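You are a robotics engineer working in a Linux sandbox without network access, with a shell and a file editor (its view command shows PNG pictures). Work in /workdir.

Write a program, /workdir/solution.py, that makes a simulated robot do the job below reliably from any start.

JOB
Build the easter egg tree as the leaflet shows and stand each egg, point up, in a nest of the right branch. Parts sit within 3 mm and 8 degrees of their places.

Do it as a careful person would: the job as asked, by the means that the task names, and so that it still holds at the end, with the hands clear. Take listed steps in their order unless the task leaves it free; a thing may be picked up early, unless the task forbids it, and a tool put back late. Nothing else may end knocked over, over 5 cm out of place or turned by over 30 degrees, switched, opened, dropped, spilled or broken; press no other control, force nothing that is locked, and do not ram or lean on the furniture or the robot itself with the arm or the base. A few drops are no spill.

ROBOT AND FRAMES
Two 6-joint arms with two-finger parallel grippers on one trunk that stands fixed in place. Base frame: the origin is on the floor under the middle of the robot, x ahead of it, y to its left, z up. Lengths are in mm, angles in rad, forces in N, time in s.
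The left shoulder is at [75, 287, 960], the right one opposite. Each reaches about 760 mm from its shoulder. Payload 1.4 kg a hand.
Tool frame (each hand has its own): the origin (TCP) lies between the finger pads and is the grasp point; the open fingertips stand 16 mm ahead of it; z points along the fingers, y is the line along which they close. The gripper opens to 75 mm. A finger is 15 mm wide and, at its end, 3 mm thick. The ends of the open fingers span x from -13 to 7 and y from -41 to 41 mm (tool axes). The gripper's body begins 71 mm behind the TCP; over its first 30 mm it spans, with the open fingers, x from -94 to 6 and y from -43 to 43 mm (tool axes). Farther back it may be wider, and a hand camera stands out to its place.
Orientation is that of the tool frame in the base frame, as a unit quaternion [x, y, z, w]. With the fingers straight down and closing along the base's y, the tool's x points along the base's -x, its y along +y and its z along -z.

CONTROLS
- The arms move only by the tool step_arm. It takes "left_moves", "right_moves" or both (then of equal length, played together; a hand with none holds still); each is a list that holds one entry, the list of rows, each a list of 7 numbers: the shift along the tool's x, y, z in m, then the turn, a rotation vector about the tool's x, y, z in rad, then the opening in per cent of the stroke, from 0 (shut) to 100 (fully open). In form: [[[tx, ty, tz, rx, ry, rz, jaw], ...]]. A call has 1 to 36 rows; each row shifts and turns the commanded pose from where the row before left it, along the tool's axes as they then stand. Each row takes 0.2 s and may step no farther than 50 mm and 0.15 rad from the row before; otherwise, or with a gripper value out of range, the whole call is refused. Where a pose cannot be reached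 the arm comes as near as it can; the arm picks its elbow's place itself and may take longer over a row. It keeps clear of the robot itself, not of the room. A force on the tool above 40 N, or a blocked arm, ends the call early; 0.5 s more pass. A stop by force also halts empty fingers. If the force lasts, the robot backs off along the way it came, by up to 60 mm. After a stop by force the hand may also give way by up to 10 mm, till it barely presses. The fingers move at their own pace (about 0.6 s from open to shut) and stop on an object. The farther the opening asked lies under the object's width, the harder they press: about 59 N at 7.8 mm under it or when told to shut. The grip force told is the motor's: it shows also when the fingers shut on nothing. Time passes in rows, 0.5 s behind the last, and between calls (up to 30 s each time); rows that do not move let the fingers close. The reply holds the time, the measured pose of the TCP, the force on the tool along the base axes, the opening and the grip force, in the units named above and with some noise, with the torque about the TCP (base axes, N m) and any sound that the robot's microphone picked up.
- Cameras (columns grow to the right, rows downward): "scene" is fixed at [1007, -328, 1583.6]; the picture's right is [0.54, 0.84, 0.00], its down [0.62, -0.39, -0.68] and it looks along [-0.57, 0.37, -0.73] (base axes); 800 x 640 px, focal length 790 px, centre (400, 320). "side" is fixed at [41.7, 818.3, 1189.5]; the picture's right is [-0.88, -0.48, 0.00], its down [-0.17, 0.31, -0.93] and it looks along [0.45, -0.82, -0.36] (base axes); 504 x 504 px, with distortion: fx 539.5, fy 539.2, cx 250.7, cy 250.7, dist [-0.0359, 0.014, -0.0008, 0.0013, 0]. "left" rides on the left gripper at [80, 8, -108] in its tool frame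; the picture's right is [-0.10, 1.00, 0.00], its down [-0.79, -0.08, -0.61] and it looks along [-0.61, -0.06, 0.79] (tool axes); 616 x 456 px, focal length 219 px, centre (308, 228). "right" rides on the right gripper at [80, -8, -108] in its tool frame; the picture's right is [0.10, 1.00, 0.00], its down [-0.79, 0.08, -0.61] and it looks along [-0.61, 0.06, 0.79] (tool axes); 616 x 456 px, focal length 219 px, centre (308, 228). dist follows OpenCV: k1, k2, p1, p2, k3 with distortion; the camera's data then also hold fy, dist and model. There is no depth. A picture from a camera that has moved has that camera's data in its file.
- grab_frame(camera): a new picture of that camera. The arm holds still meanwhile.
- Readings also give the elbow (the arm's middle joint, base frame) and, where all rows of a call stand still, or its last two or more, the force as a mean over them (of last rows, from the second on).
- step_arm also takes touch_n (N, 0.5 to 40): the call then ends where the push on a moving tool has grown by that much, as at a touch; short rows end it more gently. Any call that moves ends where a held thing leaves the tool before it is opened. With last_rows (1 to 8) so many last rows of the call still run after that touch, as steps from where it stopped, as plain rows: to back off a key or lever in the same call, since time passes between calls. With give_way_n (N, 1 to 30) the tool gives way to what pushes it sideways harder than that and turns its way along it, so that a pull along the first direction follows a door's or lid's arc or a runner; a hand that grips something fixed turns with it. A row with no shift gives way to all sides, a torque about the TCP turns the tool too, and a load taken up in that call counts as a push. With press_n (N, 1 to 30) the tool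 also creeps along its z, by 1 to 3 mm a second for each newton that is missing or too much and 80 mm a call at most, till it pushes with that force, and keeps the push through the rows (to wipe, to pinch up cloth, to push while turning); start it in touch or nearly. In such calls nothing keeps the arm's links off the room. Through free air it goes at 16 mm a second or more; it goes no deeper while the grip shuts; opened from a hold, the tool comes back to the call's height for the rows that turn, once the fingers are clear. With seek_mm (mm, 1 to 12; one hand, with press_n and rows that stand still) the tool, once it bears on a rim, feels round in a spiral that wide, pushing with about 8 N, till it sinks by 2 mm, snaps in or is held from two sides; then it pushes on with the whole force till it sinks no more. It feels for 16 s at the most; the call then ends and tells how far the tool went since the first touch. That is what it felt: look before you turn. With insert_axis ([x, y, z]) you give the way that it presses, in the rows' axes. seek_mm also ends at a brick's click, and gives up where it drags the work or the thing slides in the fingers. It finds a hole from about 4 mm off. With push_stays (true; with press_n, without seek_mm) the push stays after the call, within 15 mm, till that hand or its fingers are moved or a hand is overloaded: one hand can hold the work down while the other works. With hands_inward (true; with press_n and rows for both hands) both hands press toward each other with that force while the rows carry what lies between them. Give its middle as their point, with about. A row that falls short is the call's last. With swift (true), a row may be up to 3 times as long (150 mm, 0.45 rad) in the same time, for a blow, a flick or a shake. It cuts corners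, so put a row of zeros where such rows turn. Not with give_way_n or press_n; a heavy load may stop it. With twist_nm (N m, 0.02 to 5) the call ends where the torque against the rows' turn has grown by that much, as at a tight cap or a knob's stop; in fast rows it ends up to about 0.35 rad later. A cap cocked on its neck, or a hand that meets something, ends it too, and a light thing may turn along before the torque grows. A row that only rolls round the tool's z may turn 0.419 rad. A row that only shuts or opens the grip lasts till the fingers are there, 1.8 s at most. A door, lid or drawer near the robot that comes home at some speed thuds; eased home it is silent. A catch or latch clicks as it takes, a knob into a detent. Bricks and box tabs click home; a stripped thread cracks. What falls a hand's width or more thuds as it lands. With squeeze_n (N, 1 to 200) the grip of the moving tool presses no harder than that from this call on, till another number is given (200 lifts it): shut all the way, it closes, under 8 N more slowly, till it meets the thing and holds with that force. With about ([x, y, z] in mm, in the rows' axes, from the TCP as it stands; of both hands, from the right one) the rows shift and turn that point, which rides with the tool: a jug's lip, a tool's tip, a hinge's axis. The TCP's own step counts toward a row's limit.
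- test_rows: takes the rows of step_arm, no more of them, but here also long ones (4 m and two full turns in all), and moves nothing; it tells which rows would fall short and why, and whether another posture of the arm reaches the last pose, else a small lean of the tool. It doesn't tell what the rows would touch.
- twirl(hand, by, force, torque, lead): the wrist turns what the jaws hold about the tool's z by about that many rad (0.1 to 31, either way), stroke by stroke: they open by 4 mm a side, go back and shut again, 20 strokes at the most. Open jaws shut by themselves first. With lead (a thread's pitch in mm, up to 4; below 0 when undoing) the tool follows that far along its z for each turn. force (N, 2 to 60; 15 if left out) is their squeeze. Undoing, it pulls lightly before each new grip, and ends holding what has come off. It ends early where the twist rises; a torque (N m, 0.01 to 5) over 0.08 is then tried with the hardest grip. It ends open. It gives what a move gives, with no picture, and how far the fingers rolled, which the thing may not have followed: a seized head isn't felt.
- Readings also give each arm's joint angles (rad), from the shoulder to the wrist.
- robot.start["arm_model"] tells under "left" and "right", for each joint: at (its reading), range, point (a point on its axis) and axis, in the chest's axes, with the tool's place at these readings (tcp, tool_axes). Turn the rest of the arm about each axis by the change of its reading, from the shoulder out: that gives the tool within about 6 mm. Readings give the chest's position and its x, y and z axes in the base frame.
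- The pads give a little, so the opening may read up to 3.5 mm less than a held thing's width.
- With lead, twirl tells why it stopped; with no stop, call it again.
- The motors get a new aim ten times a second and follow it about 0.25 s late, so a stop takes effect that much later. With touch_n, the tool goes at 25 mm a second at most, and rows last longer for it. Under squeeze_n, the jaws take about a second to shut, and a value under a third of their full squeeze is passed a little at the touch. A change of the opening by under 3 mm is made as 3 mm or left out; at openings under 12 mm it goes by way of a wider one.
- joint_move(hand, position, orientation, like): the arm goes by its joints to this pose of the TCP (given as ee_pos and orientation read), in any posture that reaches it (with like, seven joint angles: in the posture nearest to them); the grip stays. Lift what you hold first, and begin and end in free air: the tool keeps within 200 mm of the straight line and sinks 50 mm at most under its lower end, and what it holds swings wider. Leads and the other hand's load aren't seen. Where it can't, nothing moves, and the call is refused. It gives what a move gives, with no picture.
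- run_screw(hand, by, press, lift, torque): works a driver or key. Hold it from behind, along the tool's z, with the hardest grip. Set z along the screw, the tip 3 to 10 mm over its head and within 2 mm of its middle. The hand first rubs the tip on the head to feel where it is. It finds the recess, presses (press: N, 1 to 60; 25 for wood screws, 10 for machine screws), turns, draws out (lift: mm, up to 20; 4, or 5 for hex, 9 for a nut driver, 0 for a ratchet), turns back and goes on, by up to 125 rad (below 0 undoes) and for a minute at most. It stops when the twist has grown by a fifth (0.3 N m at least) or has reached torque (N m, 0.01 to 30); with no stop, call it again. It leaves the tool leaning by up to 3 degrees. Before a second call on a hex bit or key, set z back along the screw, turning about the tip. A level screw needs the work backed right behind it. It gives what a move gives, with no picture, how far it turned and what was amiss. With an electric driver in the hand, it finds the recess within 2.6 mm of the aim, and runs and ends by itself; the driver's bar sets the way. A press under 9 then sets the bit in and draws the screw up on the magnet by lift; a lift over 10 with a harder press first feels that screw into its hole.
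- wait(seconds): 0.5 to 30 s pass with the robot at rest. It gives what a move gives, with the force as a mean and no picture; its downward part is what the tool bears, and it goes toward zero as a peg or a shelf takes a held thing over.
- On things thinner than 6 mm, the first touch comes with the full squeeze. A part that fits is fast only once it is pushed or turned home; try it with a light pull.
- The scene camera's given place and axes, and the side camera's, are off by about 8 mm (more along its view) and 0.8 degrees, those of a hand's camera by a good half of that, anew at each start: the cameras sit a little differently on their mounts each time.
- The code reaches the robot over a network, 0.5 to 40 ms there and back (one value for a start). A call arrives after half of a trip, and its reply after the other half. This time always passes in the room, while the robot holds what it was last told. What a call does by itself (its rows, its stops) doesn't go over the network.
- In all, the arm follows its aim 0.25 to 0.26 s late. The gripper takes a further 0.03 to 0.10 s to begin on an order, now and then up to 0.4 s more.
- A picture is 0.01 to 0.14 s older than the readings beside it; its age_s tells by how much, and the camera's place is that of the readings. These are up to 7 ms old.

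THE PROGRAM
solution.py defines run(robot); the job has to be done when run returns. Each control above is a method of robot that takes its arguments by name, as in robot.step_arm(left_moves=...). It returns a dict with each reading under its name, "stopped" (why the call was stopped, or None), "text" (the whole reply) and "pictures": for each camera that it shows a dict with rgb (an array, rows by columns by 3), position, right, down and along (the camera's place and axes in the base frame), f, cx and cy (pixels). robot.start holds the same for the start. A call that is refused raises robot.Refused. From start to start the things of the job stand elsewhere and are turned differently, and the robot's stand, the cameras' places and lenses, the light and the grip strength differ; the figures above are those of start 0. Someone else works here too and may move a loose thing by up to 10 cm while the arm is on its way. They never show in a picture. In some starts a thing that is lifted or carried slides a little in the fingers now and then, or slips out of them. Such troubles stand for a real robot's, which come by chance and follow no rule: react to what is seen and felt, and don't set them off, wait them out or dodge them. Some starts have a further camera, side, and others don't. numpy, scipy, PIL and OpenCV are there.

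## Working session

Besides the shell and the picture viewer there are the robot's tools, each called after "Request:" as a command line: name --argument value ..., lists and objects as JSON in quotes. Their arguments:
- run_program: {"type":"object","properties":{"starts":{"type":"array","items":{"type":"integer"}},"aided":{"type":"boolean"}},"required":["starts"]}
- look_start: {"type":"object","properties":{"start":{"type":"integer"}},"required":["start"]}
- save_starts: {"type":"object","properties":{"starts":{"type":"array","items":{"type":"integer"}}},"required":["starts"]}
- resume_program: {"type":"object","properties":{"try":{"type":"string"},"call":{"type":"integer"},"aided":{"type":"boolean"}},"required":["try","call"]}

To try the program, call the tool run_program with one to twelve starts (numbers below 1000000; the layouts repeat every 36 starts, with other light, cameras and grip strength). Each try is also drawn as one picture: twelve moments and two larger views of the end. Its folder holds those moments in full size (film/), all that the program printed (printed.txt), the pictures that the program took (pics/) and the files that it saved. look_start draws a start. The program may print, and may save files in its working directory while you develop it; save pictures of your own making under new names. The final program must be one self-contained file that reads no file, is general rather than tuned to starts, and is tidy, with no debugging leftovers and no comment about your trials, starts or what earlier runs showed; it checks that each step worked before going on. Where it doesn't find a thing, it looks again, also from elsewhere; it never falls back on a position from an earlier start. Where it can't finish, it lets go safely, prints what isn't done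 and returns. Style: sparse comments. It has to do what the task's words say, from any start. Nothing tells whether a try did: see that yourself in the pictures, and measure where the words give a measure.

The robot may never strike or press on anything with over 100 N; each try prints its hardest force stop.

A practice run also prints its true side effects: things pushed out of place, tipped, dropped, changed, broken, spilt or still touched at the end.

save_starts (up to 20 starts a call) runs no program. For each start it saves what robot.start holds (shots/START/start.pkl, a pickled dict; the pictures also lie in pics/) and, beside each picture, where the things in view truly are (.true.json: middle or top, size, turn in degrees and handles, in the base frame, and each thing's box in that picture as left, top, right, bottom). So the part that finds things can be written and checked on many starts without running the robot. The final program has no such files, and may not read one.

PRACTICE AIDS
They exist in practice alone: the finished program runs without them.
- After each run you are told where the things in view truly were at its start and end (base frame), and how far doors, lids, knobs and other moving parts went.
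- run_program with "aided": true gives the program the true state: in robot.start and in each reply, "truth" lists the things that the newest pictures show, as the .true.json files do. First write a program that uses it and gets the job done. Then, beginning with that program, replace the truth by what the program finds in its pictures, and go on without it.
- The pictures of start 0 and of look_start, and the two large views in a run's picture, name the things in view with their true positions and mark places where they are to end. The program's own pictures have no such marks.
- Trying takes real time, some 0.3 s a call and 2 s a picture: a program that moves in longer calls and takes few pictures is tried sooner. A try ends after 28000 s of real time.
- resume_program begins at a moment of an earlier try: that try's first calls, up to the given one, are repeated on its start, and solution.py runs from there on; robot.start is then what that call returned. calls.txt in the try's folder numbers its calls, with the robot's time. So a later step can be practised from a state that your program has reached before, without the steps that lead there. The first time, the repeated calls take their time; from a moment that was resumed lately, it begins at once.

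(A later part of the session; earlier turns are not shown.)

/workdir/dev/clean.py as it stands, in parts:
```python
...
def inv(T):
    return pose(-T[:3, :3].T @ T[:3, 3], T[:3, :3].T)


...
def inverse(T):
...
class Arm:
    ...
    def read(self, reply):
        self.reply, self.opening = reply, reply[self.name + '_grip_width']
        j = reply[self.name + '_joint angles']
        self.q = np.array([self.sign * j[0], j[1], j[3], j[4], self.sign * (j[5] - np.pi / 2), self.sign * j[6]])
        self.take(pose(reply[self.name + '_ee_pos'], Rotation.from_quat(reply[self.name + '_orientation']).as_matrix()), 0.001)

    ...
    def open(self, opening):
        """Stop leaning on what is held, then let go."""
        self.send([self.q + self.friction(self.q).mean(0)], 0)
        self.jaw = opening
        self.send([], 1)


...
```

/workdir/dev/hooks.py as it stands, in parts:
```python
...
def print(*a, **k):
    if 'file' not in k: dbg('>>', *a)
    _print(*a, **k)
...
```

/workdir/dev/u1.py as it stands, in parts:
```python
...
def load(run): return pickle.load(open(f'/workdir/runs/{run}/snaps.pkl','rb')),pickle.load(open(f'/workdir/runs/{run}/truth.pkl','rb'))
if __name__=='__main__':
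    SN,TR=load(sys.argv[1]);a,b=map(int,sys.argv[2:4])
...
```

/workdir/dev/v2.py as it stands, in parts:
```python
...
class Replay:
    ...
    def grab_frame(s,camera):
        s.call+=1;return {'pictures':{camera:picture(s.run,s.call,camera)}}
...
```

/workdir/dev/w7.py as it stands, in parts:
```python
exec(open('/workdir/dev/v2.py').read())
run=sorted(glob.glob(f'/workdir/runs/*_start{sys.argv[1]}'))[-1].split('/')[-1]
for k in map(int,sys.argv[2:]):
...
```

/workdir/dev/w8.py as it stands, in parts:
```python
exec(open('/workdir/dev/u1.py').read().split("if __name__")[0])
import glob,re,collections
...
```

```bash
cd /workdir; grep -nE "PUT|FORGET|>>|REPLY|plan|INSPECT|OVERLOOK|RELIEVE|SHED|STUDY" runs/014_start122/log.txt | cut -c1-200 | tail -n +17 | head -50
```

```text
428:[331 508s] PUT bird on trunk piece [-0.4  0.4  0.2] lean 1.2 hd 0.3 holds True | tree leans [0.1 0.1 0.2 0.1 0.1 0.1]
429:[331 508s] plan 4.1s red egg [ 541.2 -211.9  752. ] lean 0.0 hd -5.3 cost 6.2 right to board [ 446.3 -202.2  752. ] tilt -20 rough 0
461:[353 547s] PUT red egg on board [-3.3 -2.1  0. ] lean 0.8 hd -0.6 holds True | tree leans [1.  0.  0.2 0.2 0.2 0.1 0.2]
462:[353 547s] plan 0.3s red egg [ 442.7 -204.3  752. ] lean 0.8 hd -0.3 cost 2.6 left to long branch [540.1  72.6 817.3] tilt -40 rough 0
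496:[384 600s] PUT red egg on long branch [-0.3  0.2  0.5] lean 0.1 hd -105.5 holds True | tree leans [0.6 1.  0.2 0.7 0.3 1.1 0.6]
497:[384 600s] plan 0.5s red egg [ 621.7 -211.1  752. ] lean 0.0 hd -3.1 cost 3.6 right to long branch [ 541.3 -146.7  819. ] tilt -30 rough 0
526:[412 640s] RELIEVE left
533:[418 643s] PUT red egg on long branch [-0.2 -0.3  0.1] lean 2.1 hd -0.2 holds True | tree leans [0.5 0.7 0.9 0.1 0.7 0.1 1.  0.8]
534:[418 643s] plan 24.5s blue egg [ 541.7 -287.   752. ] lean 0.0 hd -4.8 cost 19.0 right to board [ 400.6 -147.6  752. ] tilt -10 rough 0
555:[433 691s] PUT blue egg on board [-5.4  1.4  0.1] lean 0.9 hd -0.4 holds False | tree leans [2.1 1.2 1.  1.8 1.3 2.  2.7 1.1 1.2]
556:[433 691s] plan 29.1s blue egg [ 395.8 -146.2  752.1] lean 0.9 hd -0.0 cost 29.1 left to middle branch [627.3 -35.8 861.8] tilt -70 rough 0
557:[433 691s] plan 18.7s blue egg [ 622.4 -286.9  752. ] lean 0.1 hd -4.8 cost 34.1 right to board [ 401.9 -257.6  752. ] tilt -30 rough 0
558:[433 691s] plan 26.7s blue egg [ 395.8 -146.2  752.1] lean 0.9 hd -0.0 cost 29.1 left to middle branch [627.3 -35.8 861.8] tilt -70 rough 0
576:[454 778s] REPLY step_arm stopped in row 4 (left hand): the force on the tool passed its limit at 40 N (the readings are from after the stop); the commanded pose is now the measured one []
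577:[456 780s] >> the left arm cannot reach
596:[464 800s] >> the blue egg is held awkwardly
618:[477 817s] FORGET blue egg [ 395.1 -279.   778.9] lean 104.1 hd 61.9
619:[477 817s] FORGET yellow egg [ 622.2 -361.6  752. ] lean 0.0 hd -2.7
621:[477 817s] PUT blue egg on board [  6.4 -13.5   8.2] lean 29.9 hd 64.9 holds False | tree leans [1.5 0.6 1.8 0.1 0.9 1.3 1.5 0.7 0.6]
628:[481 830s] plan 22.6s blue egg [ 469.1 -289.6  752. ] lean 0.0 hd -6.1 cost 19.8 right to board [ 401.5 -257.7  752. ] tilt -10 rough 0
634:[485 867s] >> the blue egg is turned otherwise than it seemed
640:[489 876s] STUDY blue egg [ 465.1 -310.4  779. ] lean 104.5 hd 63.4
641:[489 876s] plan 17.6s blue egg [ 465.1 -310.4  779. ] lean 104.5 hd 63.4 cost 23.1 right to board [ 517.1 -256.5  779. ] tilt 75 rough 0
673:[512 928s] PUT blue egg on board [-15.2   3.7  58.5] lean 151.5 hd 154.5 holds False | tree leans [1.2 0.2 1.8 0.4 1.2 0.5 0.4 0.2 0.3]
681:[516 938s] STUDY blue egg [ 504.2 -258.7  779.1] lean 104.9 hd -178.1
682:[516 938s] plan 19.9s blue egg [ 504.2 -258.7  779.1] lean 104.9 hd -178.1 cost 18.2 right to board [ 402.  -367.5  752. ] tilt 48 rough 0
716:[540 1007s] PUT blue egg on board [-8.7 -6.1 -1.1] lean 2.9 hd 89.6 holds False | tree leans [1.5 1.1 1.5 0.6 1.7 0.9 1.3 1.1 1.1]
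717:[540 1007s] plan 24.1s blue egg [ 393.1 -374.5  750.9] lean 2.9 hd 89.9 cost 17.7 right to board [ 401.1 -258.3  752. ] tilt -10 rough 0
751:[565 1064s] PUT blue egg on board [-8.3 -1.   0. ] lean 0.5 hd -0.8 holds False | tree leans [1.  0.2 2.4 1.1 2.4 1.9 2.  0.2 0.2]
752:[565 1064s] plan 19.6s blue egg [ 392.6 -259.2  752. ] lean 0.5 hd -0.4 cost 17.1 right to board [398.6  71.9 752. ] tilt -10 rough 0
784:[588 1114s] PUT blue egg on board [-13.   -3.5  -0. ] lean 2.0 hd -0.7 holds False | tree leans [1.2 0.7 2.1 0.8 1.2 0.9 1.4 0.6 0.7]
785:[588 1114s] plan 8.4s blue egg [385.4  68.8 752. ] lean 2.0 hd -0.2 cost 11.0 left to middle branch [624.6 -31.  863.9] tilt -70 rough 0
819:[627 1187s] PUT blue egg on middle branch [ 0.3 -0.6  1.3] lean 0.2 hd 69.6 holds True | tree leans [0.8 1.9 3.5 8.5 8.5 9.6 7.9 1.8 2. ]
820:[627 1187s] plan 0.8s blue egg [ 621.7 -287.   752. ] lean 0.1 hd -4.6 cost 0.9 right to middle branch [458.  -40.3 877.8] tilt -30 rough 0
871:[678 1261s] RELIEVE left
878:[684 1264s] PUT blue egg on middle branch [ 1.5 -0.3 -0.2] lean 1.1 hd 0.4 holds True | tree leans [1.3 0.2 2.3 0.2 0.3 0.5 1.  0.2 0.5 0.4]
879:[684 1264s] plan 0.5s yellow egg [ 542.  -361.8  752.1] lean 0.1 hd 0.4 cost 3.7 right to short branch [535.6  20.9 908.8] tilt -50 rough 0
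930:[726 1340s] >> the yellow egg has turned in the fingers
```

```bash
cd /workdir; export OMP_NUM_THREADS=1; sed -n 535,622p runs/014_start122/log.txt | grep -v "search 0.0" | cut -c1-180
```

```text
[419 676s] travel 0.4s right err [-2.9  0.9 -2.8]
[420 676s] look#130 r 0.9mm 0.2deg m0.79  0.2s
[421 678s]   line r err [-1.2  0.7 -0.3] F [0.8 0.7 1.8]
[422 678s] look#131 r 1.2mm 0.1deg m0.78  0.2s
[423 681s]   grip r (20,) 40.1 16.0
[424 681s] look#132 r 1.4mm 0.1deg m0.74 held [-0.1 -0.   0. ] [ 1.4 -1.1 -0. ]  0.2s
[425 683s]   line r err [-3.2  0.3 -4.5] F [ 0.5  0.4 -3.5]
[426 686s] travel 0.2s right err [-2.1  3.1 -2.4]
[427 686s] look#133 r 3.1mm 0.3deg m0.50 held [ 1.1 -0.   0.4] [ 1.1 -1.6 -1.1] be:86/100 0.2s
[427 686s]   tilt blue egg share 1.00 q 1.76 [0. 0. 0.] lean 0.0 hd -0.0 0.1s
[428 688s]   line r err [-4.4  1.5 -0.2] F [-6.9 -1.2  2.7]
[429 688s] look#134 r 1.6mm 0.1deg m0.61 held [-0.1  0.8 -0.1] [ 1.  -0.2  0.4] be:80/99 0.3s
[431 690s]   open r (50.1,) 50.3
[432 691s]   line r err [ 0.6 -1.1 -0.3] F [ 0.  -1.1 -1.9]
[433 691s] look#135 r 0.8mm 0.2deg m0.62  0.3s
[433 691s]   tilt blue egg share 0.97 q 1.69 [-0.3 -0.4  0.1] lean 0.9 hd -0.0 0.1s
[433 691s] PUT blue egg on board [-5.4  1.4  0.1] lean 0.9 hd -0.4 holds False | tree leans [2.1 1.2 1.  1.8 1.3 2.  2.7 1.1 1.2]
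[433 691s] plan 29.1s blue egg [ 395.8 -146.2  752.1] lean 0.9 hd -0.0 cost 29.1 left to middle branch [627.3 -35.8 861.8] tilt -70 rough 0
[433 691s] plan 18.7s blue egg [ 622.4 -286.9  752. ] lean 0.1 hd -4.8 cost 34.1 right to board [ 401.9 -257.6  752. ] tilt -30 rough 0
[433 691s] plan 26.7s blue egg [ 395.8 -146.2  752.1] lean 0.9 hd -0.0 cost 29.1 left to middle branch [627.3 -35.8 861.8] tilt -70 rough 0
[436 737s] travel 1.2s left err [-2.  -2.   0.4]
[437 743s] watch 0.5s right True eye-target [  91.6 -186.9   69.9]
[439 743s] look#136 l 0.4mm 0.2deg m0.57 r 2.4mm 0.3deg m0.63 tp:29/55 0.8s
[440 746s]   line l err [ 0.2  0.3 -0.2] F [-1.9  9.8  2.7]
[442 746s] look#137 l 1.0mm 0.1deg m0.54 r 0.4mm 0.1deg m0.62 bi:41/59 0.7s
[443 749s]   grip l (20,) 39.1 16.4
[445 749s] look#138 l 0.7mm 0.1deg m0.55 r 0.6mm 0.0deg m0.60 held [0.1 0.3 0. ] [ 0.1 -0.2  0. ]  0.8s
[446 752s]   line l err [ 0.5  0.9 -0.1] F [-0.3  1.  -2.5]
[449 768s] look#139 l 2.3mm 0.4deg m0.54 held [-0.   0.1  0. ] [-0.3 -0.1  0.1] be:82/46 0.4s
[450 770s] travel 3.4s left err [ 3.8 -0.6  0.4]
[451 775s] watch 0.7s right True eye-target [-189.5  -91.4  179.2]
[453 775s] look#140 l 5.6mm 0.6deg m0.57 r 1.9mm 0.6deg m0.69 held [0.1 0.6 0.9] [-0.7  0.6  1.1] be:125/70 0.9s
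[453 775s]   slid blue egg share 0.72 by -0.0
[453 775s]   tilt blue egg share 0.72 q 1.00 [-0. -0.  0.] lean 0.0 hd 0.0 0.6s
[454 778s] REPLY step_arm stopped in row 4 (left hand): the force on the tool passed its limit at 40 N (the readings are from after the stop); the commanded pose is now the measure
[456 780s] >> the left arm cannot reach
[457 780s]   tipping middle branch [ 0.5 -5.8 -0.7]
[457 780s]   tipping short branch [-6.7 -5.2 -0. ]
[457 780s] look#141 l 3.2mm 0.5deg m0.56 held [-0.2 -0.1  1.1] [-0.2 -0.5  0. ] be:50/44 sb:203/34 tp:56/57 mb:317/29 re:20/50 tp:51/33 2.0s
[457 780s]   slid blue egg share 0.63 by -4.7
[457 780s]   tilt blue egg share 0.78 q 0.81 [0.1 9.5 2.6] lean 30.8 hd 0.4 0.3s
[460 793s]   tipping middle branch [1.4 7.5 1.8]
[460 793s]   tipping short branch [6.4 6.9 0.3]
[460 793s] look#142 l 5.2mm 0.5deg m0.65 held [ 0.1 -0.3 -0.1] [-0.5 -0.3 -0.8] be:77/51 1.2s
[461 797s] travel 2.1s left err [-0.3  0.3 -1.2]
[462 797s] look#143 l 2.8mm 0.4deg m0.58 held [ 0.1  0.2 -0.2] [ 0.6  0.4 -1.1] be:74/50 be:16/56 0.4s
[462 797s]   slid blue egg share 0.68 by 8.1
[462 797s]   tilt blue egg share 0.72 q 0.91 [-0.  0.  0.] lean 0.0 hd -0.0 0.4s
[463 800s] travel 0.1s left err [-2.1  0.6 -0.7]
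[464 800s] look#144 l 0.6mm 0.2deg m0.65 held [-0.2  0.6  0.3] [0.4 0.  0. ] be:65/54 re:21/43 0.4s
[464 800s]   slid blue egg share 0.60 by -0.0
[464 800s]   tilt blue egg share 0.81 q 0.96 [ -9.9 -19.6  16.4] lean 78.1 hd 1.8 0.5s
[464 800s] >> the blue egg is held awkwardly
[465 800s] look#145 l 0.2mm 0.0deg m0.63 held [-0.8  0.   0.2] [-0.9  0.3  0.1] be:82/65 0.4s
[465 800s]   slid blue egg share 0.82 by -4.0
[465 800s]   tilt blue egg share 0.84 q 1.17 [-0.  0.  0.] lean 0.0 hd 0.0 0.1s
[467 807s] look#146 l 0.8mm 0.2deg m0.56 held [ 0.1 -0.  -0.1] [ 0.1 -0.1 -0.1] be:86/77 re:21/52 0.4s
[468 809s] travel 1.9s left err [-1.1  2.2 -2.4]
[469 809s] look#147 l 0.7mm 0.2deg m0.53 held [ 0.3 -0.1  0.1] [ 0.1  0.5 -0.1] be:84/70 tp:23/35 tp:17/41 0.3s
[469 809s]   slid blue egg share 0.73 by -0.0
[469 809s]   tilt blue egg share 0.70 q 0.94 [-0.  0.  0.] lean 0.0 hd -0.0 0.3s
[470 812s]   line l err [2.8 0.6 2.2] F [-3.4  8.2  2.2]
[471 812s] look#148 l 0.1mm 0.1deg m0.50 held [ 0.  -0.3  0.2] [ 0.  -0.2 -0.2] be:55/69 fo:148/55 0.3s
[471 812s]   slid blue egg share 0.66 by -0.0
[471 812s]   tilt blue egg share 0.65 q 0.88 [-0. -0. -0.] lean 0.0 hd -0.0 0.2s
[472 813s]   line l err [4.  0.5 3. ] F [-2.9  8.7  2.6]
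[473 813s] look#149 l 0.5mm 0.2deg m0.50 held [ 0.2 -0.1  0.1] [-0.1 -0.3 -0.2] be:52/58 0.4s
[473 813s]   slid blue egg share 0.67 by 3.5
[473 813s]   tilt blue egg share 0.69 q 0.86 [-0.  0. -0.] lean 0.0 hd -0.0 0.3s
[475 816s]   open l (49.1,) 49.3
[476 817s]   line l err [ 0.8 -1.1  1.3] F [ 2.2 -7.4 -3.5]
[477 817s] look#150 l 1.6mm 0.1deg m0.29 be:62/44 fo:102/60 1.1s
[477 817s]   lying blue egg share 0.51 [ 395.1 -279.   778.9] lean 104.1 hd 61.9
[477 817s] FORGET blue egg [ 395.1 -279.   778.9] lean 104.1 hd 61.9
[477 817s] FORGET yellow egg [ 622.2 -361.6  752. ] lean 0.0 hd -2.7
[477 817s] search 1.0s missing ['blue egg', 'yellow egg'] 
[477 817s] PUT blue egg on board [  6.4 -13.5   8.2] lean 29.9 hd 64.9 holds False | tree leans [1.5 0.6 1.8 0.1 0.9 1.3 1.5 0.7 0.6]
[478 825s] watch 0.5s right True eye-target [-175.2 -102.7  170.9]
```

View /workdir/runs/014_start122/film.png

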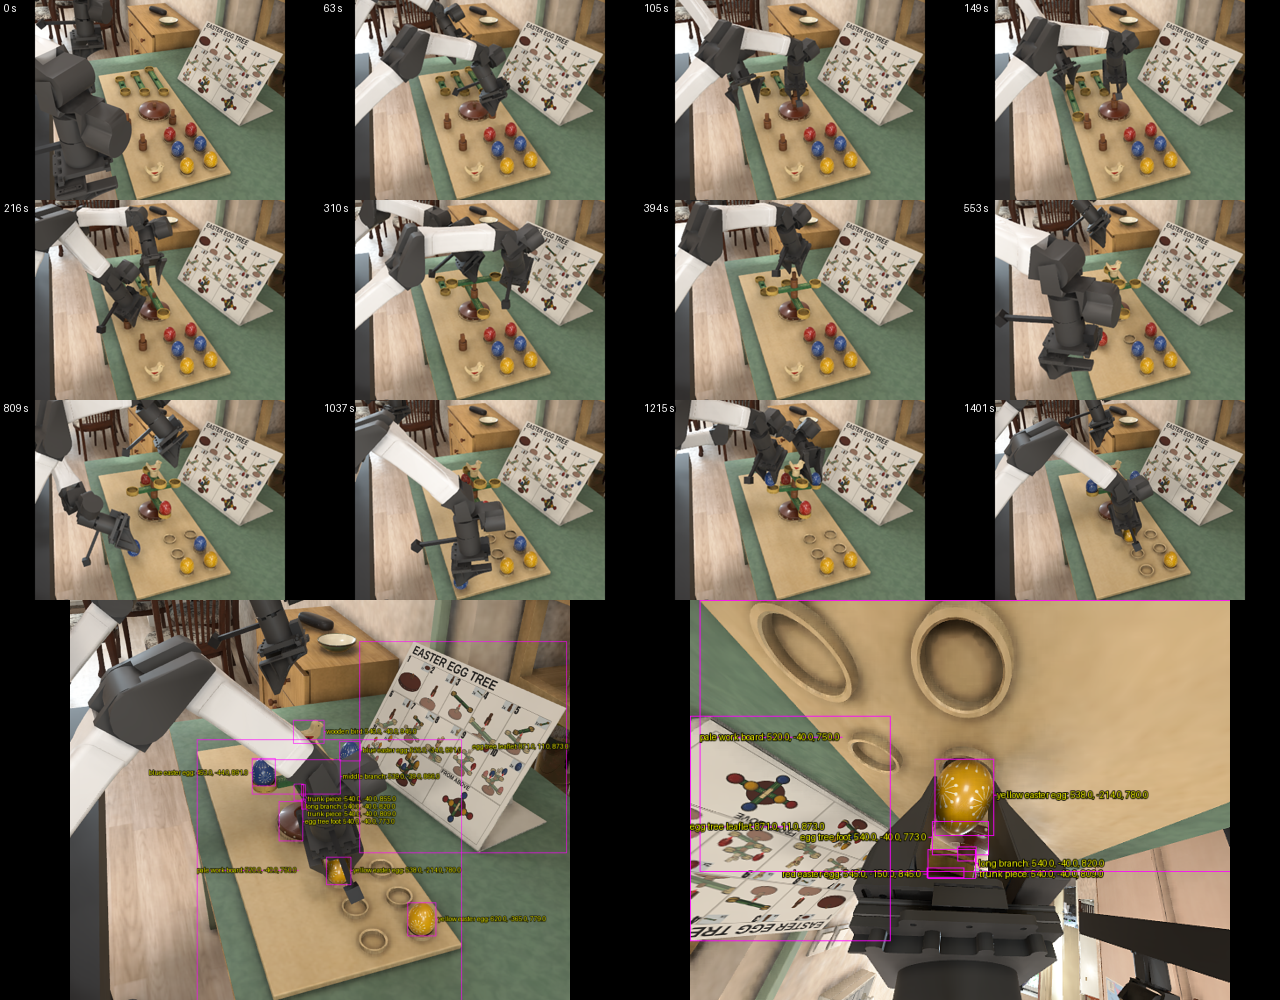

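```bash
cd /workdir; export OMP_NUM_THREADS=1; sed -n 880,945p runs/014_start122/log.txt | grep -v "search 0.0" | cut -c1-170 | tail -42; grep -n ">>" runs/014_start1{23,16,12,10,43}/log.txt | cut -c1-140
```

```text
[704 1306s] look#224 r 2.2mm 0.2deg m0.68 l 1.8mm 0.5deg m0.63 held [0.1 0.9 0.3] [-0.9 -0.2 -0.9] ye:114/69 0.6s
[704 1306s]   slid yellow egg share 0.68 by 0.0
[704 1306s]   tilt yellow egg share 0.72 q 1.05 [ 0. -0. -0.] lean 0.0 hd 0.0 0.5s
[705 1309s]   line r err [-8.3  0.4  0.6] F [ 6.3 10.   1. ]
[707 1309s] look#225 r 2.2mm 0.1deg m0.62 l 1.0mm 0.2deg m0.58 held [-0.2  0.1 -0.2] [ 0.1 -0.1 -0.2] fo:72/49 ye:106/76 0.7s
[708 1312s]   hit r err [-6.7  1.6  2.7]
[709 1314s]   hit r err [-2.9  0.5  3.5]
[710 1316s]   hit r err [-3.8 -0.9  0.3]
[711 1318s]   hit r err [-3.9 -1.2 -1.2]
[712 1320s]   hit r err [-4.1 -1.4 -0.8]
[713 1322s]   hit r err [-4.4 -2.2  2. ]
[715 1322s] look#226 r 1.2mm 0.2deg m0.61 l 0.8mm 0.2deg m0.59 held [-0.1 -0.1 -0. ] [ 0.1 -0.1 -0.4] fo:72/53 ye:64/62 0.7s
[715 1322s]   slid yellow egg share 0.69 by 2.5
[715 1322s]   tilt yellow egg share 0.73 q 0.91 [ 0. -0.  0.] lean 0.0 hd -0.0 0.4s
[716 1325s]   hit r err [-3.7 -1.9  0.8]
[717 1327s]   hit r err [-3.7 -2.2  1.3]
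[718 1329s]   hit r err [-3.5 -0.9  4.8]
[720 1329s] look#227 r 1.3mm 0.1deg m0.56 l 0.3mm 0.1deg m0.61 held [-0.2 -0.3  0. ] [ 0.1 -0.2  0.1] fo:72/53 ye:77/57 0.8s
[720 1329s]   slid yellow egg share 0.63 by -3.0
[720 1329s]   tilt yellow egg share 0.67 q 0.83 [ 0.3  0.7 -0.5] lean 1.5 hd -0.8 0.9s
[721 1333s]   hit r err [-3.8 -1.2  2.7]
[722 1334s]   hit r err [-2.5 -2.   2.7]
[723 1336s]   hit r err [-3.5 -1.3  3. ]
[725 1336s] look#228 r 1.9mm 0.1deg m0.68 l 0.3mm 0.0deg m0.57 held [-0.1  0.1  0. ] [ 0.1  0.  -0. ] fo:75/51 re:17/59 ye:73/63 1.1s
[725 1336s]   slid yellow egg share 0.60 by 0.0
[725 1336s]   tilt yellow egg share 0.87 q 1.00 [8.9 3.2 2.6] lean 25.8 hd -1.4 0.6s
[726 1340s]   line r err [-1.9 -2.8 -5.7] F [-1.1 -1.6 -3.7]
[726 1340s] >> the yellow egg has turned in the fingers
[727 1340s] look#229 r 1.3mm 0.2deg m0.67 held [-1.1  0.5 -0.1] [0.8 1.4 0.4] ye:80/91 0.4s
[727 1340s]   tilt yellow egg share 0.90 q 1.13 [-0. -0. -0.] lean 0.0 hd -0.0 0.1s
[728 1349s] travel 1.3s right err [-8.2 -5.1 -5.1]
[729 1349s] look#230 r 1.2mm 0.1deg m0.74 held [-0.9 -0.2  0.2] [-0.4  0.6 -0.2] ye:81/83 0.5s
[729 1349s]   tilt yellow egg share 0.84 q 1.29 [-0.  0.  0.] lean 0.0 hd 0.0 0.3s
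[730 1352s]   line r err [-8.1 -4.2 -3.6] F [-0.6  0.3  2.2]
[731 1352s] look#231 r 1.0mm 0.2deg m0.62 held [-0.1  0.   0.2] [ 0.3 -0.2 -0. ] fo:39/54 ye:82/95 0.4s
[732 1354s]   hit r err [-4.9 -4.8  1.3]
[733 1356s]   hit r err [-4.  -4.5  0.4]
[734 1358s]   hit r err [-4.1 -4.   1.5]
[735 1360s]   hit r err [-2.  -4.   2.1]
[736 1363s]   hit r err [-2.2 -4.3  1.3]
[737 1365s]   hit r err [-2.5 -4.4  3.7]
[738 1365s] look#232 r 1.6mm 0.1deg m0.71 held [-0.1  0.1  0.2] [ 0.1  0.2 -0.3] ye:68/96 0.4s
runs/014_start123/log.txt:665:[505 792s] >> the blue egg is turned otherwise than it seemed
runs/014_start123/log.txt:676:[509 819s] >> the blue egg is turned otherwise than it seemed
runs/014_start123/log.txt:687:[513 835s] >> the blue egg is turned otherwise than it seemed
runs/014_start123/log.txt:697:[517 845s] >> the blue egg is turned otherwise than it seemed
runs/014_start123/log.txt:713:[523 860s] >> the blue egg is turned otherwise than it seemed
runs/014_start116/log.txt:510:[396 624s] >> the red egg has turned in the fingers
runs/014_start116/log.txt:590:[463 735s] >> the right arm cannot reach
runs/014_start116/log.txt:628:[490 773s] >> the red egg has turned in the fingers
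runs/014_start112/log.txt:761:[605 1024s] >> the yellow egg is not where it was
runs/014_start112/log.txt:782:[617 1057s] >> the yellow egg is turned otherwise than it seemed
runs/014_start110/log.txt:556:[463 693s] >> the red egg does not go down into the nest
runs/014_start143/log.txt:294:[218 340s] >> the middle branch is not where it was
runs/014_start143/log.txt:661:[483 705s] >> the right arm cannot reach
```

```bash
cd /workdir; export OMP_NUM_THREADS=1; cat > dev/w9.py <<'E'
# command minus measured joints, over a run
exec(open('/workdir/dev/u1.py').read().split("if __name__")[0])
import glob
run=sorted(glob.glob('/workdir/runs/*_start'+sys.argv[1]))[-1].split('/')[-1];SN,TR=load(run);i='lr'.index(sys.argv[2]);last=None
for k in range(*map(int,sys.argv[3].split(':'))):
    if k>=len(SN) or 'before' not in SN[k]: continue
    x=SN[k]['before']['arms'][i]
    if last is not None and np.allclose(last,x['command']): continue
    last=x['command']
    print(k,'q',np.round(x['q'],2).tolist(),'cmd-q',((inverse(inv(x['foot'])@x['command'])-x['q'])*1000).round().astype(int),'side',x['side'].round().astype(int),'pos',(x['command']-x['told'])[:3,3])
print((x['lag']*1000).round())
E
python3 dev/w9.py 122 r 150:240 | cut -c1-170
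```

```text
150 q [0.38, 0.66, 0.86, 1.01, 0.35, 0.47] cmd-q [  3  34 -39  -9  16   7] side [ 1  1 -1 -1  1  1] pos [ 9.1  2.8 -2.2]
151 q [-0.23, 0.03, 2.25, 0.54, -0.0, -0.05] cmd-q [ 28  35  20 -29  -3  20] side [ 1  1  1  1 -1 -1] pos [ -1.5   9.9 -13.4]
152 q [-0.14, 0.63, 1.46, 1.07, 0.02, 0.03] cmd-q [ 19  39 -36  -4  14  38] side [ 1  1 -1  1  1  1] pos [ 9.   5.3 -7.2]
153 q [-0.0, 0.64, 1.63, 0.8, 0.15, 0.87] cmd-q [ 14  52 -24  -6  -6  19] side [ 1  1  1  1 -1 -1] pos [  2.6   7.  -14.3]
154 q [0.21, 0.5, 1.64, 0.72, 0.18, 0.54] cmd-q [ 13  -2 -42 -33  28   3] side [ 1 -1 -1 -1  1 -1] pos [20.9  5.8 14.2]
155 q [-0.05, 0.46, 2.0, 0.47, 0.1, 1.92] cmd-q [  7  -4  -2 -38  -4  40] side [-1 -1  1 -1 -1  1] pos [11.8  2.5  5.4]
156 q [-0.04, 0.54, 2.04, 0.35, 0.11, 1.95] cmd-q [ 20  50 -12 -36  21  32] side [ 1  1  1 -1  1  1] pos [  4.8   3.9 -14.2]
157 q [-0.04, 0.54, 2.03, 0.35, 0.1, 1.94] cmd-q [ 17  27 -29 -17  12  22] side [ 1  1 -1  1  1  1] pos [11.5  4.1 -2.1]
158 q [-0.04, 0.55, 2.03, 0.34, 0.11, 1.95] cmd-q [ 16  26 -31 -13   9  20] side [ 1  1 -1  1  1  1] pos [11.6  4.3 -1.4]
159 q [-0.04, 0.54, 2.03, 0.34, 0.1, 1.94] cmd-q [ 17  26 -31 -15  14  24] side [ 1  1 -1  1  1  1] pos [12.   4.  -1.4]
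160 q [-0.04, 0.54, 2.03, 0.34, 0.1, 1.95] cmd-q [ 17  26 -30 -11  13  22] side [ 1  1 -1  1  1  1] pos [10.5  4.2 -2. ]
161 q [0.0, 0.99, 1.11, 1.08, -0.23, -0.06] cmd-q [ 15  54 -68   9 -13   3] side [ 1  1 -1  1 -1 -1] pos [ 8.9  8.9 -8.7]
162 q [0.01, 1.0, 1.18, 1.01, -0.22, -0.09] cmd-q [ 15  65 -51  -9  20   8] side [ 1  1  1 -1  1 -1] pos [  6.    3.7 -18.2]
163 q [0.0, 0.94, 1.19, 1.08, -0.22, -0.09] cmd-q [  5  -2 -50  -3   8   8] side [ 0 -1 -1  1  0 -1] pos [16.3  1.4  9.8]
164 q [-0.01, 0.93, 1.15, 1.05, -0.33, -1.39] cmd-q [  8  43 -19  -4 -13   4] side [ 1  1  1  1 -1 -1] pos [ -0.3   6.1 -14.8]
165 q [0.11, 0.4, 2.52, -0.73, 0.07, 0.07] cmd-q [ 19  53 -20 -20   9  -2] side [ 1  1  1  1 -1 -1] pos [  2.3   6.6 -11.5]
166 q [0.13, 0.54, 2.52, -0.9, 0.11, 0.1] cmd-q [ 19  57 -47 -32  39   9] side [ 1  1 -1 -1  1  0] pos [13.1  3.8 -4.7]
167 q [0.13, 0.54, 2.52, -0.91, 0.12, 0.11] cmd-q [ 10  32 -29 -14  23   6] side [-1  1 -1  1 -1  1] pos [ 8.1  1.9 -2.4]
168 q [0.14, 0.55, 2.52, -0.92, 0.13, 0.11] cmd-q [  8  25 -28 -12  22   9] side [-1  1 -1  1 -1  1] pos [ 8.5  1.3 -0.5]
169 q [0.14, 0.54, 2.52, -0.91, 0.13, 0.11] cmd-q [ 11  31 -29 -16  22   9] side [-1  1 -1  1 -1  1] pos [ 8.5  2.7 -1.8]
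170 q [0.14, 0.55, 2.52, -0.92, 0.14, 0.11] cmd-q [ 11  29 -29 -13  18   6] side [-1  1 -1  1 -1  1] pos [ 8.4  2.9 -1.6]
171 q [-0.61, 1.04, 1.39, 1.28, -0.6, 0.78] cmd-q [ 13  28 -19 -12 -15  14] side [-1  1 -1  1  1 -1] pos [ 5.7  3.7 -7.2]
172 q [-0.61, 1.07, 1.39, 1.26, -0.6, 0.81] cmd-q [ 22  32 -25 -33 -14  34] side [ 1  1 -1 -1 -1  1] pos [ 10.7   4.6 -10.6]
173 q [-0.62, 1.03, 1.39, 1.32, -0.58, 0.81] cmd-q [  7 -22   4 -11  -3  15] side [ 0 -1  1  1  0  1] pos [4.8 0.1 5.2]
174 q [-0.22, 0.48, 1.9, 0.65, 0.05, 0.06] cmd-q [ 23  36   2 -34  21  25] side [ 1  1  1 -1  1  1] pos [  3.3   4.7 -12.3]
175 q [-0.22, 0.56, 1.94, 0.54, 0.04, 0.07] cmd-q [ 17  41  -7 -28  -5  23] side [ 1  1  1 -1 -1  1] pos [  4.    7.  -12.3]
176 q [-0.23, 0.55, 1.94, 0.53, 0.04, 0.05] cmd-q [ 13  15 -17 -17   1  27] side [-1  1 -1  1 -1  1] pos [ 9.4  3.6 -1.9]
177 q [-0.23, 0.55, 1.94, 0.53, 0.04, 0.05] cmd-q [ 15  13 -17 -16   2  24] side [-1  1 -1  1 -1  1] pos [ 9.3  3.9 -1.5]
178 q [-0.23, 0.55, 1.94, 0.53, 0.04, 0.04] cmd-q [ 14  13 -14 -21   2  25] side [-1  1 -1  1 -1  1] pos [ 9.6  3.7 -1.9]
179 q [-0.23, 0.54, 1.94, 0.53, 0.03, 0.04] cmd-q [ 13  15 -13 -21   2  25] side [-1  1 -1  1 -1  1] pos [ 8.8  3.2 -2.7]
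180 q [0.09, 0.45, 1.97, 0.71, 0.19, 1.39] cmd-q [ 16   0 -12  -4  18  35] side [ 1 -1  1  1  1  1] pos [6.5 3.4 2.2]
181 q [0.09, 0.6, 1.84, 0.82, 0.2, 1.42] cmd-q [ 14  50 -55   6  17  27] side [ 1  1 -1  1  1  1] pos [11.8  3.3 -7. ]
182 q [0.09, 0.61, 1.83, 0.83, 0.19, 1.42] cmd-q [  6  54 -56  13  -8  28] side [-1  1 -1  1 -1  1] pos [ 9.9  4.6 -7.8]
183 q [0.09, 0.54, 1.83, 0.9, 0.19, 1.42] cmd-q [  9   3 -41   1   3  15] side [ 0 -1 -1  1  0  0] pos [15.   4.   6.4]
184 q [0.08, 0.4, 2.0, 0.69, 0.17, 1.14] cmd-q [  6   4 -11 -27  -2  12] side [-1 -1  1 -1 -1 -1] pos [10.5  3.4  1. ]
185 q [0.08, 0.49, 2.04, 0.56, 0.17, 1.14] cmd-q [ 13  48 -16 -26  -6  28] side [ 1  1  1 -1 -1  1] pos [  4.7   6.2 -12. ]
186 q [0.07, 0.48, 2.05, 0.56, 0.16, 1.13] cmd-q [ 16  27 -31 -12  14  28] side [ 1  1 -1  1  1  1] pos [11.4  4.6 -2.8]
187 q [0.08, 0.48, 2.04, 0.55, 0.16, 1.14] cmd-q [ 15  24 -27 -10  12  27] side [ 1  1 -1  1  1  1] pos [ 9.8  4.2 -2.7]
188 q [0.08, 0.47, 2.04, 0.55, 0.16, 1.14] cmd-q [ 15  31 -27  -7  11  27] side [ 1  1 -1  1  1  1] pos [ 7.7  4.4 -4.9]
189 q [0.08, 0.48, 2.04, 0.56, 0.16, 1.15] cmd-q [ 12  30 -26 -14  11  21] side [ 1  1 -1  1  1  1] pos [ 9.2  3.5 -4.7]
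190 q [0.83, 1.06, 0.88, 1.13, 0.15, 1.08] cmd-q [ -16   94 -146   35    3   15] side [-1  1 -1 -1 -1  1] pos [18.3  7.1 -9.3]
191 q [0.83, 1.18, 0.72, 1.23, 0.19, 1.08] cmd-q [ -10  145 -235  105   30   -8] side [-1  1 -1  1  1 -1] pos [ 13.7  -0.2 -13.3]
192 q [0.84, 1.06, 0.85, 1.2, 0.19, 1.08] cmd-q [  -1   44 -133   52   10    2] side [ 0 -1 -1  1  0 -1] pos [12.4 10.2 11.8]
193 q [-0.63, 0.19, 1.64, 1.32, 0.02, -0.13] cmd-q [ 18 -36  45 -26 -18  21] side [-1 -1  1  1 -1 -1] pos [ 0.7 10.2 -1.6]
194 q [0.28, 0.39, 2.0, 0.67, -0.33, -1.26] cmd-q [ 16  52 -14 -40  -6   4] side [ 1  1  1 -1 -1 -1] pos [  5.1   8.4 -13.3]
199 q [0.6, 0.66, 0.98, 1.21, -0.21, -0.57] cmd-q [ -1  70 -77  13  25  14] side [ 1  1 -1  1  1  1] pos [ 12.4   3.5 -10.3]
203 q [0.0, 0.94, 1.16, 0.54, -0.08, -0.14] cmd-q [  4 -12 -20 -24  21  23] side [ 0 -1  1 -1  1  1] pos [13.  -0.  15.1]
204 q [0.01, 0.99, 1.21, 0.44, -0.07, -0.14] cmd-q [  9  54 -28 -19  22  22] side [ 1  1  1 -1  1  1] pos [  3.1   2.1 -18.7]
205 q [0.01, 0.99, 1.2, 0.44, -0.07, -0.13] cmd-q [  6  23 -44  -3  11   7] side [ 1  1 -1  1  1 -1] pos [10.7  1.9  1.7]
206 q [0.01, 0.98, 1.2, 0.43, -0.08, -0.13] cmd-q [  6  33 -45   7  14   7] side [ 1  1 -1  1  1 -1] pos [ 6.9  1.4 -4.1]
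207 q [0.01, 0.98, 1.21, 0.44, -0.08, -0.13] cmd-q [  7  27 -45  -1  17   8] side [ 1  1 -1  1  1 -1] pos [10.   1.7 -0.4]
208 q [0.01, 0.98, 1.21, 0.45, -0.08, -0.13] cmd-q [  6  26 -46  -2  14   6] side [ 1  1 -1  1  1 -1] pos [10.7  1.2  0.9]
209 q [0.54, 0.46, 1.49, 0.73, -0.15, -0.22] cmd-q [  5  51 -12  -8   2  -7] side [ 1  1  1  1 -1 -1] pos [  1.6   3.1 -18.2]
210 q [0.54, 0.48, 1.52, 0.67, -0.16, -0.23] cmd-q [ -2  51 -13 -37  -3  -7] side [-1  1  1 -1 -1 -1] pos [  8.7   4.2 -16.2]
211 q [0.54, 0.49, 1.57, 0.6, -0.18, -0.24] cmd-q [  3  28 -29 -12  17  -1] side [ 1  1 -1  1  1 -1] pos [ 9.   3.8 -2.6]
212 q [0.54, 0.49, 1.57, 0.6, -0.19, -0.23] cmd-q [  4  23 -23 -18  16   6] side [ 1  1 -1  1  1 -1] pos [ 8.4  4.3 -1.7]
213 q [0.54, 0.49, 1.58, 0.59, -0.19, -0.23] cmd-q [  2  26 -30 -14  15   4] side [ 1  1 -1  1  1 -1] pos [ 9.4  4.3 -1.4]
214 q [0.53, 0.49, 1.58, 0.59, -0.19, -0.24] cmd-q [  5  25 -28 -14  17   4] side [ 1  1 -1  1  1 -1] pos [ 8.4  4.7 -1.5]
215 q [0.53, 0.48, 1.58, 0.58, -0.2, -0.25] cmd-q [  1  28 -31 -10  14   7] side [ 1  1 -1  1  1 -1] pos [ 9.1  3.5 -2.3]
216 q [0.53, 0.42, 1.52, 0.68, -0.2, -0.25] cmd-q [  1  15 -47  -1   8  -5] side [ 0 -1 -1  1  0 -1] pos [11.   5.3  9.1]
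218 q [-0.18, 0.53, 2.11, -0.35, -0.13, -0.1] cmd-q [ 15  47 -12 -38  31  24] side [ 0  1  1 -1  1  1] pos [  5.   2. -12.]
219 q [-0.18, 0.62, 2.13, -0.46, -0.12, -0.1] cmd-q [ 17  52 -13 -39  26  20] side [ 1  1  1 -1  1  1] pos [  3.6   4.3 -14.4]
220 q [-0.18, 0.63, 2.12, -0.46, -0.13, -0.1] cmd-q [ 11  17 -27 -19  16  12] side [-1  1 -1  1 -1  1] pos [11.3  1.2  3.1]
221 q [-0.18, 0.63, 2.12, -0.46, -0.12, -0.1] cmd-q [ 11  19 -28 -18  14  10] side [-1  1 -1  1 -1  1] pos [11.1  1.5  2.2]
222 q [-0.18, 0.63, 2.11, -0.46, -0.12, -0.1] cmd-q [ 12  14 -25 -15  11  12] side [-1  1 -1  1 -1  1] pos [10.7  2.7  3.6]
223 q [-0.18, 0.63, 2.12, -0.47, -0.12, -0.1] cmd-q [ 10  13 -26 -11  11   9] side [-1  1 -1  1 -1  1] pos [10.2  1.6  3.5]
224 q [0.76, 0.85, 0.8, 0.95, 0.7, 0.86] cmd-q [ -9  74 -91 -10  19 -16] side [-1  1 -1 -1 -1 -1] pos [16.6  4.2 -7. ]
225 q [0.75, 0.8, 0.94, 0.85, 0.69, 0.84] cmd-q [-10  -4 -21 -34   5 -17] side [-1 -1  1 -1 -1 -1] pos [11.3  1.1 12.9]
226 q [0.74, 0.77, 1.05, 0.74, 0.67, 0.79] cmd-q [ -6  31 -43  -6   8  -4] side [-1  1 -1  1 -1  1] pos [ 9.6  2.2 -0.4]
227 q [0.74, 0.73, 1.1, 0.69, 0.64, 0.73] cmd-q [ -7  32 -37  -9  10  -1] side [-1  1 -1  1 -1  1] pos [ 9.3  1.5 -2.6]
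228 q [0.74, 0.72, 1.14, 0.65, 0.64, 0.68] cmd-q [ -6  28 -35 -14   9  -2] side [-1  1 -1  1 -1  1] pos [ 9.7  2.3 -0.4]
229 q [0.74, 0.71, 1.06, 0.75, 0.63, 0.68] cmd-q [ -4   6 -62   2   9   0] side [ 0  0 -1  1 -1  0] pos [10.   4.8 19.4]
230 q [0.12, 0.72, 1.55, 0.58, -0.37, -1.25] cmd-q [ 10  44 -17 -32 -10  -6] side [ 1  1  1 -1 -1 -1] pos [  5.8   7.2 -13.5]
231 q [0.12, 0.76, 1.58, 0.51, -0.39, -1.26] cmd-q [  7  50 -27 -25  -6   7] side [ 1  1  1 -1 -1  0] pos [  5.7   5.2 -14.1]
232 q [0.12, 0.77, 1.58, 0.48, -0.39, -1.25] cmd-q [  6  28 -33 -13  11   5] side [ 1  1 -1  1  1 -1] pos [10.   2.1 -3.1]
233 q [0.12, 0.77, 1.58, 0.48, -0.4, -1.25] cmd-q [  3  23 -35 -14  13   5] side [ 1  1 -1  1  1 -1] pos [11.5  0.3 -0.7]
234 q [0.11, 0.77, 1.59, 0.47, -0.4, -1.26] cmd-q [  4  23 -35 -12  12   4] side [ 1  1 -1  1  1 -1] pos [11.3  1.1 -0.6]
235 q [0.11, 0.77, 1.59, 0.46, -0.4, -1.26] cmd-q [  4  23 -36  -7  14   7] side [ 1  1 -1  1  1 -1] pos [10.3  1.  -0.6]
236 q [0.11, 0.77, 1.59, 0.47, -0.4, -1.27] cmd-q [  5  23 -34 -13  14   5] side [ 1  1 -1  1  1 -1] pos [11.1  1.5 -0.7]
237 q [0.11, 0.77, 1.58, 0.48, -0.4, -1.27] cmd-q [  4  20 -27 -22  14   5] side [ 1  1 -1  1  1 -1] pos [11.1  0.9 -0.7]
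[[-13. -19. -40. -24.  -5.  -2.]
 [  5.  40.   2.   2.  20.   6.]]
```

```bash
cd /workdir; export OMP_NUM_THREADS=1; python3 dev/w9.py 122 r 118:151 | cut -c1-170
```

```text
118 q [0.84, 0.49, 1.77, 0.23, -0.24, -0.27] cmd-q [  2   7  27 -16 -17   7] side [ 1  1  1 -1 -1  1] pos [ -7.3  -2.3 -10.2]
120 q [0.11, 1.05, 0.95, 0.71, -0.29, -0.54] cmd-q [ -6  29  -4  -2   4 -11] side [-1  1  1 -1  0 -1] pos [ -1.6  -4.8 -14. ]
121 q [0.11, 1.08, 1.0, 0.62, -0.29, -0.54] cmd-q [ -7  32  -5   0  -3 -14] side [-1  1  1 -1  0 -1] pos [ -3.6  -4.6 -15.9]
122 q [0.11, 1.08, 1.01, 0.61, -0.29, -0.54] cmd-q [  1  12 -32  19   2  -1] side [ 1  1 -1  1  1 -1] pos [2.9 0.8 1.9]
124 q [0.21, 0.95, 0.89, 1.23, -0.52, -1.32] cmd-q [  4  19  -5   7 -19 -13] side [ 1  1  1  1 -1 -1] pos [-3.1  4.6 -6.9]
125 q [0.21, 0.93, 0.96, 1.13, -0.52, -1.33] cmd-q [  0 -39  11 -12 -19 -16] side [ 0 -1  1 -1 -1 -1] pos [ 3.5  3.7 17. ]
126 q [0.21, 0.9, 1.04, 1.05, -0.52, -1.32] cmd-q [  3   5 -15   6  -1   4] side [ 1  1 -1  1  1 -1] pos [1.5 1.9 1.8]
127 q [0.21, 0.91, 1.04, 1.06, -0.52, -1.32] cmd-q [ 5 -6  2 -8  2  1] side [ 1  1 -1  1  1 -1] pos [1.2 2.3 2.3]
128 q [0.2, 0.89, 0.96, 1.15, -0.52, -1.32] cmd-q [  2 -23 -33  15   3  -7] side [ 0 -1 -1  1  0 -1] pos [ 6.   1.5 19.7]
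130 q [0.0, 0.95, 1.09, 1.0, 0.15, 0.89] cmd-q [-7 -1 -8 -4 16 10] side [-1  0  1 -1  1  1] pos [ 4.2 -5.7  2.4]
131 q [0.0, 0.99, 1.13, 0.91, 0.15, 0.88] cmd-q [ -5  29   2  -8  13 -12] side [-1  1  1 -1  1 -1] pos [ -4.5  -4.7 -13.9]
133 q [0.4, 0.6, 1.77, 0.84, 0.16, 1.71] cmd-q [  5 -31   6  -6  -5  14] side [ 1 -1  1 -1 -1  1] pos [3.3 4.2 9.8]
134 q [0.39, 0.66, 1.76, 0.82, 0.17, 1.69] cmd-q [ -9  26 -29 -10  19 -11] side [-1  1 -1 -1  1 -1] pos [10.3 -2.8 -4. ]
135 q [0.4, 0.61, 1.74, 0.89, 0.17, 1.69] cmd-q [  3 -21 -25  20   3  -9] side [ 0 -1 -1  1  0 -1] pos [ 6.1  3.5 12.6]
136 q [0.07, 0.71, 1.58, 0.67, -0.66, -1.25] cmd-q [  1  26 -28  -2 -21 -21] side [ 1  1 -1 -1 -1 -1] pos [ 6.4  4.  -2.4]
139 q [-0.61, 0.16, 1.69, 1.29, -0.0, -0.11] cmd-q [ -4 -15   2  17  19  13] side [-1 -1  1  1  1  1] pos [-5.9 -0.2  4.1]
140 q [0.38, 0.67, 0.85, 1.01, 0.35, 0.46] cmd-q [  4  28 -30 -12  17   9] side [ 1  1 -1 -1  1  1] pos [ 8.3  2.8 -2.2]
[[ -4. -27. -27.  -9. -17. -15.]
 [  7.  26.   5.  18.  17.  11.]]
```

```bash
cd /workdir; cat > solution.py <<'E'
import numpy as np
def run(robot):
    def go(rows, tag):
        r = robot.step_arm(right_moves=[rows + [[0,0,0,0,0,0,100]]*2])
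        print(tag, r['right_ee_pos'], r['right_orientation'], r['right_joint angles'], r['stopped'], [(k, r[k]) for k in r if 'reach' in k])
        return r
    def row(*d): return [*d, 100]
    go([row(0,0,-0.02,0,0,0)], 'up')
    go([row(0,0,0,0,0,0.14)]*4, 'roll'); go([row(0,0,0,0,0,-0.14)]*4, 'back')
    go([row(0,0,0,0,0,-0.14)]*13, 'roll far'); go([row(0,0,0,0,0,0.14)]*13, 'back')
    go([row(0,0,0,0,0,-0.14)]*11, 'roll a bit far'); go([row(0,0,0,0,0,0.14)]*11, 'back')
    go([row(-0.04,0,0,0,0,0)]*4, 'out'); go([row(0.04,0,0,0,0,0)]*4, 'back')
    r = go([row(-0.04,0,0,0,0,0)]*9, 'out far')
    print(r['text'][-500:])
    go([row(0.04,0,0,0,0,0)]*9, 'back')
    r = go([row(-0.04,0,0,0,0,0)]*9, 'out far')
    for dz in (3, 0, -5):
        try:
            p = list(r['right_ee_pos']); p[2] += dz
            o = robot.joint_move(hand='right', position=p, orientation=list(r['right_orientation']), like=list(r['right_joint angles'])); print('jm', dz, o['right_ee_pos'], o['time'])
        except robot.Refused as e: print('refused', dz, e)
    g = robot.grab_frame(camera='right'); print([k for k in g])
E
```

```text
(no output)
```

Request:
run_program --starts '[0]' --aided true

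```text
start 0: the program ran to its end; ended at 29 s after 16 calls; force stops 0; side effects: none; picture: runs/015_start0/film.png
truly, at the start (base frame, mm): trunk piece middle [317.0, -25.0, 783.0], turned 142.0 degrees; long branch middle [520.0, 285.0, 760.0], turned -90.0 degrees; red easter egg middle [520.0, -115.0, 779.0], turned -90.0 degrees; red easter egg middle [440.0, -115.0, 779.0], turned -90.0 degrees; trunk piece middle [340.0, -127.0, 783.0], turned -90.0 degrees; middle branch middle [440.0, 285.0, 760.0], turned -90.0 degrees; blue easter egg middle [520.0, -190.0, 779.0], turned -90.0 degrees; blue easter egg middle [440.0, -190.0, 779.0], turned -90.0 degrees; trunk piece middle [340.0, -189.0, 783.0], turned -90.0 degrees; short branch middle [360.0, 285.0, 760.0], turned -90.0 degrees; yellow easter egg middle [520.0, -265.0, 779.0], turned -90.0 degrees; yellow easter egg middle [440.0, -265.0, 779.0], turned -90.0 degrees; wooden bird middle [340.0, -260.0, 782.0], turned -90.0 degrees; egg tree foot middle [440.0, 60.0, 773.0], turned -90.0 degrees; pale work board middle [420.0, 60.0, 750.0], turned -90.0 degrees
truly, at the end (base frame, mm): trunk piece middle [317.0, -25.0, 783.0], turned 142.0 degrees; long branch middle [520.0, 285.0, 760.0], turned -90.0 degrees; red easter egg middle [520.0, -115.0, 779.0], turned -90.0 degrees; red easter egg middle [440.0, -115.0, 779.0], turned -90.0 degrees; trunk piece middle [340.0, -127.0, 783.0], turned -90.0 degrees; middle branch middle [440.0, 285.0, 760.0], turned -90.0 degrees; blue easter egg middle [520.0, -190.0, 779.0], turned -90.0 degrees; blue easter egg middle [440.0, -190.0, 779.0], turned -90.0 degrees; trunk piece middle [340.0, -189.0, 783.0], turned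 -90.0 degrees; short branch middle [360.0, 285.0, 760.0], turned -90.0 degrees; yellow easter egg middle [520.0, -265.0, 779.0], turned -90.0 degrees; yellow easter egg middle [440.0, -265.0, 779.0], turned -90.0 degrees; wooden bird middle [340.0, -260.0, 782.0], turned -90.0 degrees; egg tree foot middle [440.0, 60.0, 773.0], turned -90.0 degrees; pale work board middle [420.0, 60.0, 750.0], turned -90.0 degrees
 1.347, 1.581, -0.635] None []
roll far [251.7, -484.5, 989.8] [-0.648, 0.762, -0.006, -0.004] [-0.611, -0.117, 0.0, 1.897, 1.349, 1.581, -2.021] None [('right hand out of reach, approached as far as the arm can', 'row 11 (row 11: joint 6 at its end (1 is at the shoulder); short by 1.0 mm and 0.087 rad)')]
back [243.4, -477.3, 987.5] [0.175, 0.985, -0.002, -0.007] [-0.702, 0.098, 0.0, 1.695, 1.356, 1.581, -0.351] None []
roll a bit far [250.9, -485.0, 989.6] [-0.541, 0.841, -0.003, -0.004] [-0.6, -0.068, 0.0, 1.857, 1.353, 1.581, -1.742] None []
back [244.9, -478.5, 987.9] [0.176, 0.984, -0.004, -0.005] [-0.703, 0.103, 0.0, 1.688, 1.356, 1.581, -0.347] None []
out [360.7, -528.8, 986.3] [0.182, 0.983, -0.008, 0.006] [-0.618, 0.599, 0.0, 1.018, 1.51, 1.581, -0.251] None [('right hand out of reach, approached as far as the arm can', 'row 4 (row 4: joint 4 at its end (1 is at the shoulder); short by 37.0 mm and 0.0 rad)')]
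back [214.6, -465.6, 989.0] [0.193, 0.981, -0.003, -0.006] [-0.744, -0.012, 0.0, 1.805, 1.356, 1.583, -0.354] None []
out far [362.2, -528.7, 986.4] [0.182, 0.983, -0.008, 0.006] [-0.614, 0.606, 0.0, 1.007, 1.513, 1.581, -0.25] None [('right hand out of reach, approached as far as the arm can', 'row 5 (row 5: joint 4 at its end (1 is at the shoulder); short by 38.0 mm and 0.0 rad)')]
t_wrist_torque: [-0.03, -0.04, 0.09]
right_grip_width: 74.9
right_gripper_force: 0.0
right_joint angles: [-0.614, 0.606, 0.0, 1.007, 1.513, 1.581, -0.25]
right_elbow: [199.1, -398.1, 1176.9]
right hand out of reach, approached as far as the arm can: row 5 (row 5: joint 4 at its end (1 is at the shoulder); short by 38.0 mm and 0.0 rad)
right joints allow a turn about the tool's z of: [2.269, -1.745]
chest position: [-0.1, 0.1, 960.0]
chest axes: [[1.0, 0.0, 0.0], [0.0, 1.0, 0.0], [0.0, 0.0, 1.0]]
back [61.8, -411.5, 988.0] [0.201, 0.979, -0.02, 0.002] [-1.232, -0.564, 0.0, 2.194, 1.477, 1.588, -0.826] None [('right hand out of reach, approached as far as the arm can', "row 9 (row 9: the arm would meet the robot's body; short by 35.0 mm and 0.0 rad)")]
out far [367.8, -531.2, 984.3] [0.181, 0.983, -0.01, 0.01] [-0.613, 0.625, 0.0, 0.979, 1.511, 1.581, -0.246] None [('right hand out of reach, approached as far as the arm can', 'row 9 (row 9: joint 4 at its end (1 is at the shoulder); short by 30.0 mm and 0.0 rad)')]
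jm 3 [365.9, -530.5, 985.1] 27.3
jm 0 [365.9, -530.8, 985.0] 28.0
jm -5 [366.5, -530.6, 982.0] 28.8
['stopped', 'text', 'taken', 'truth', 'pictures']
```

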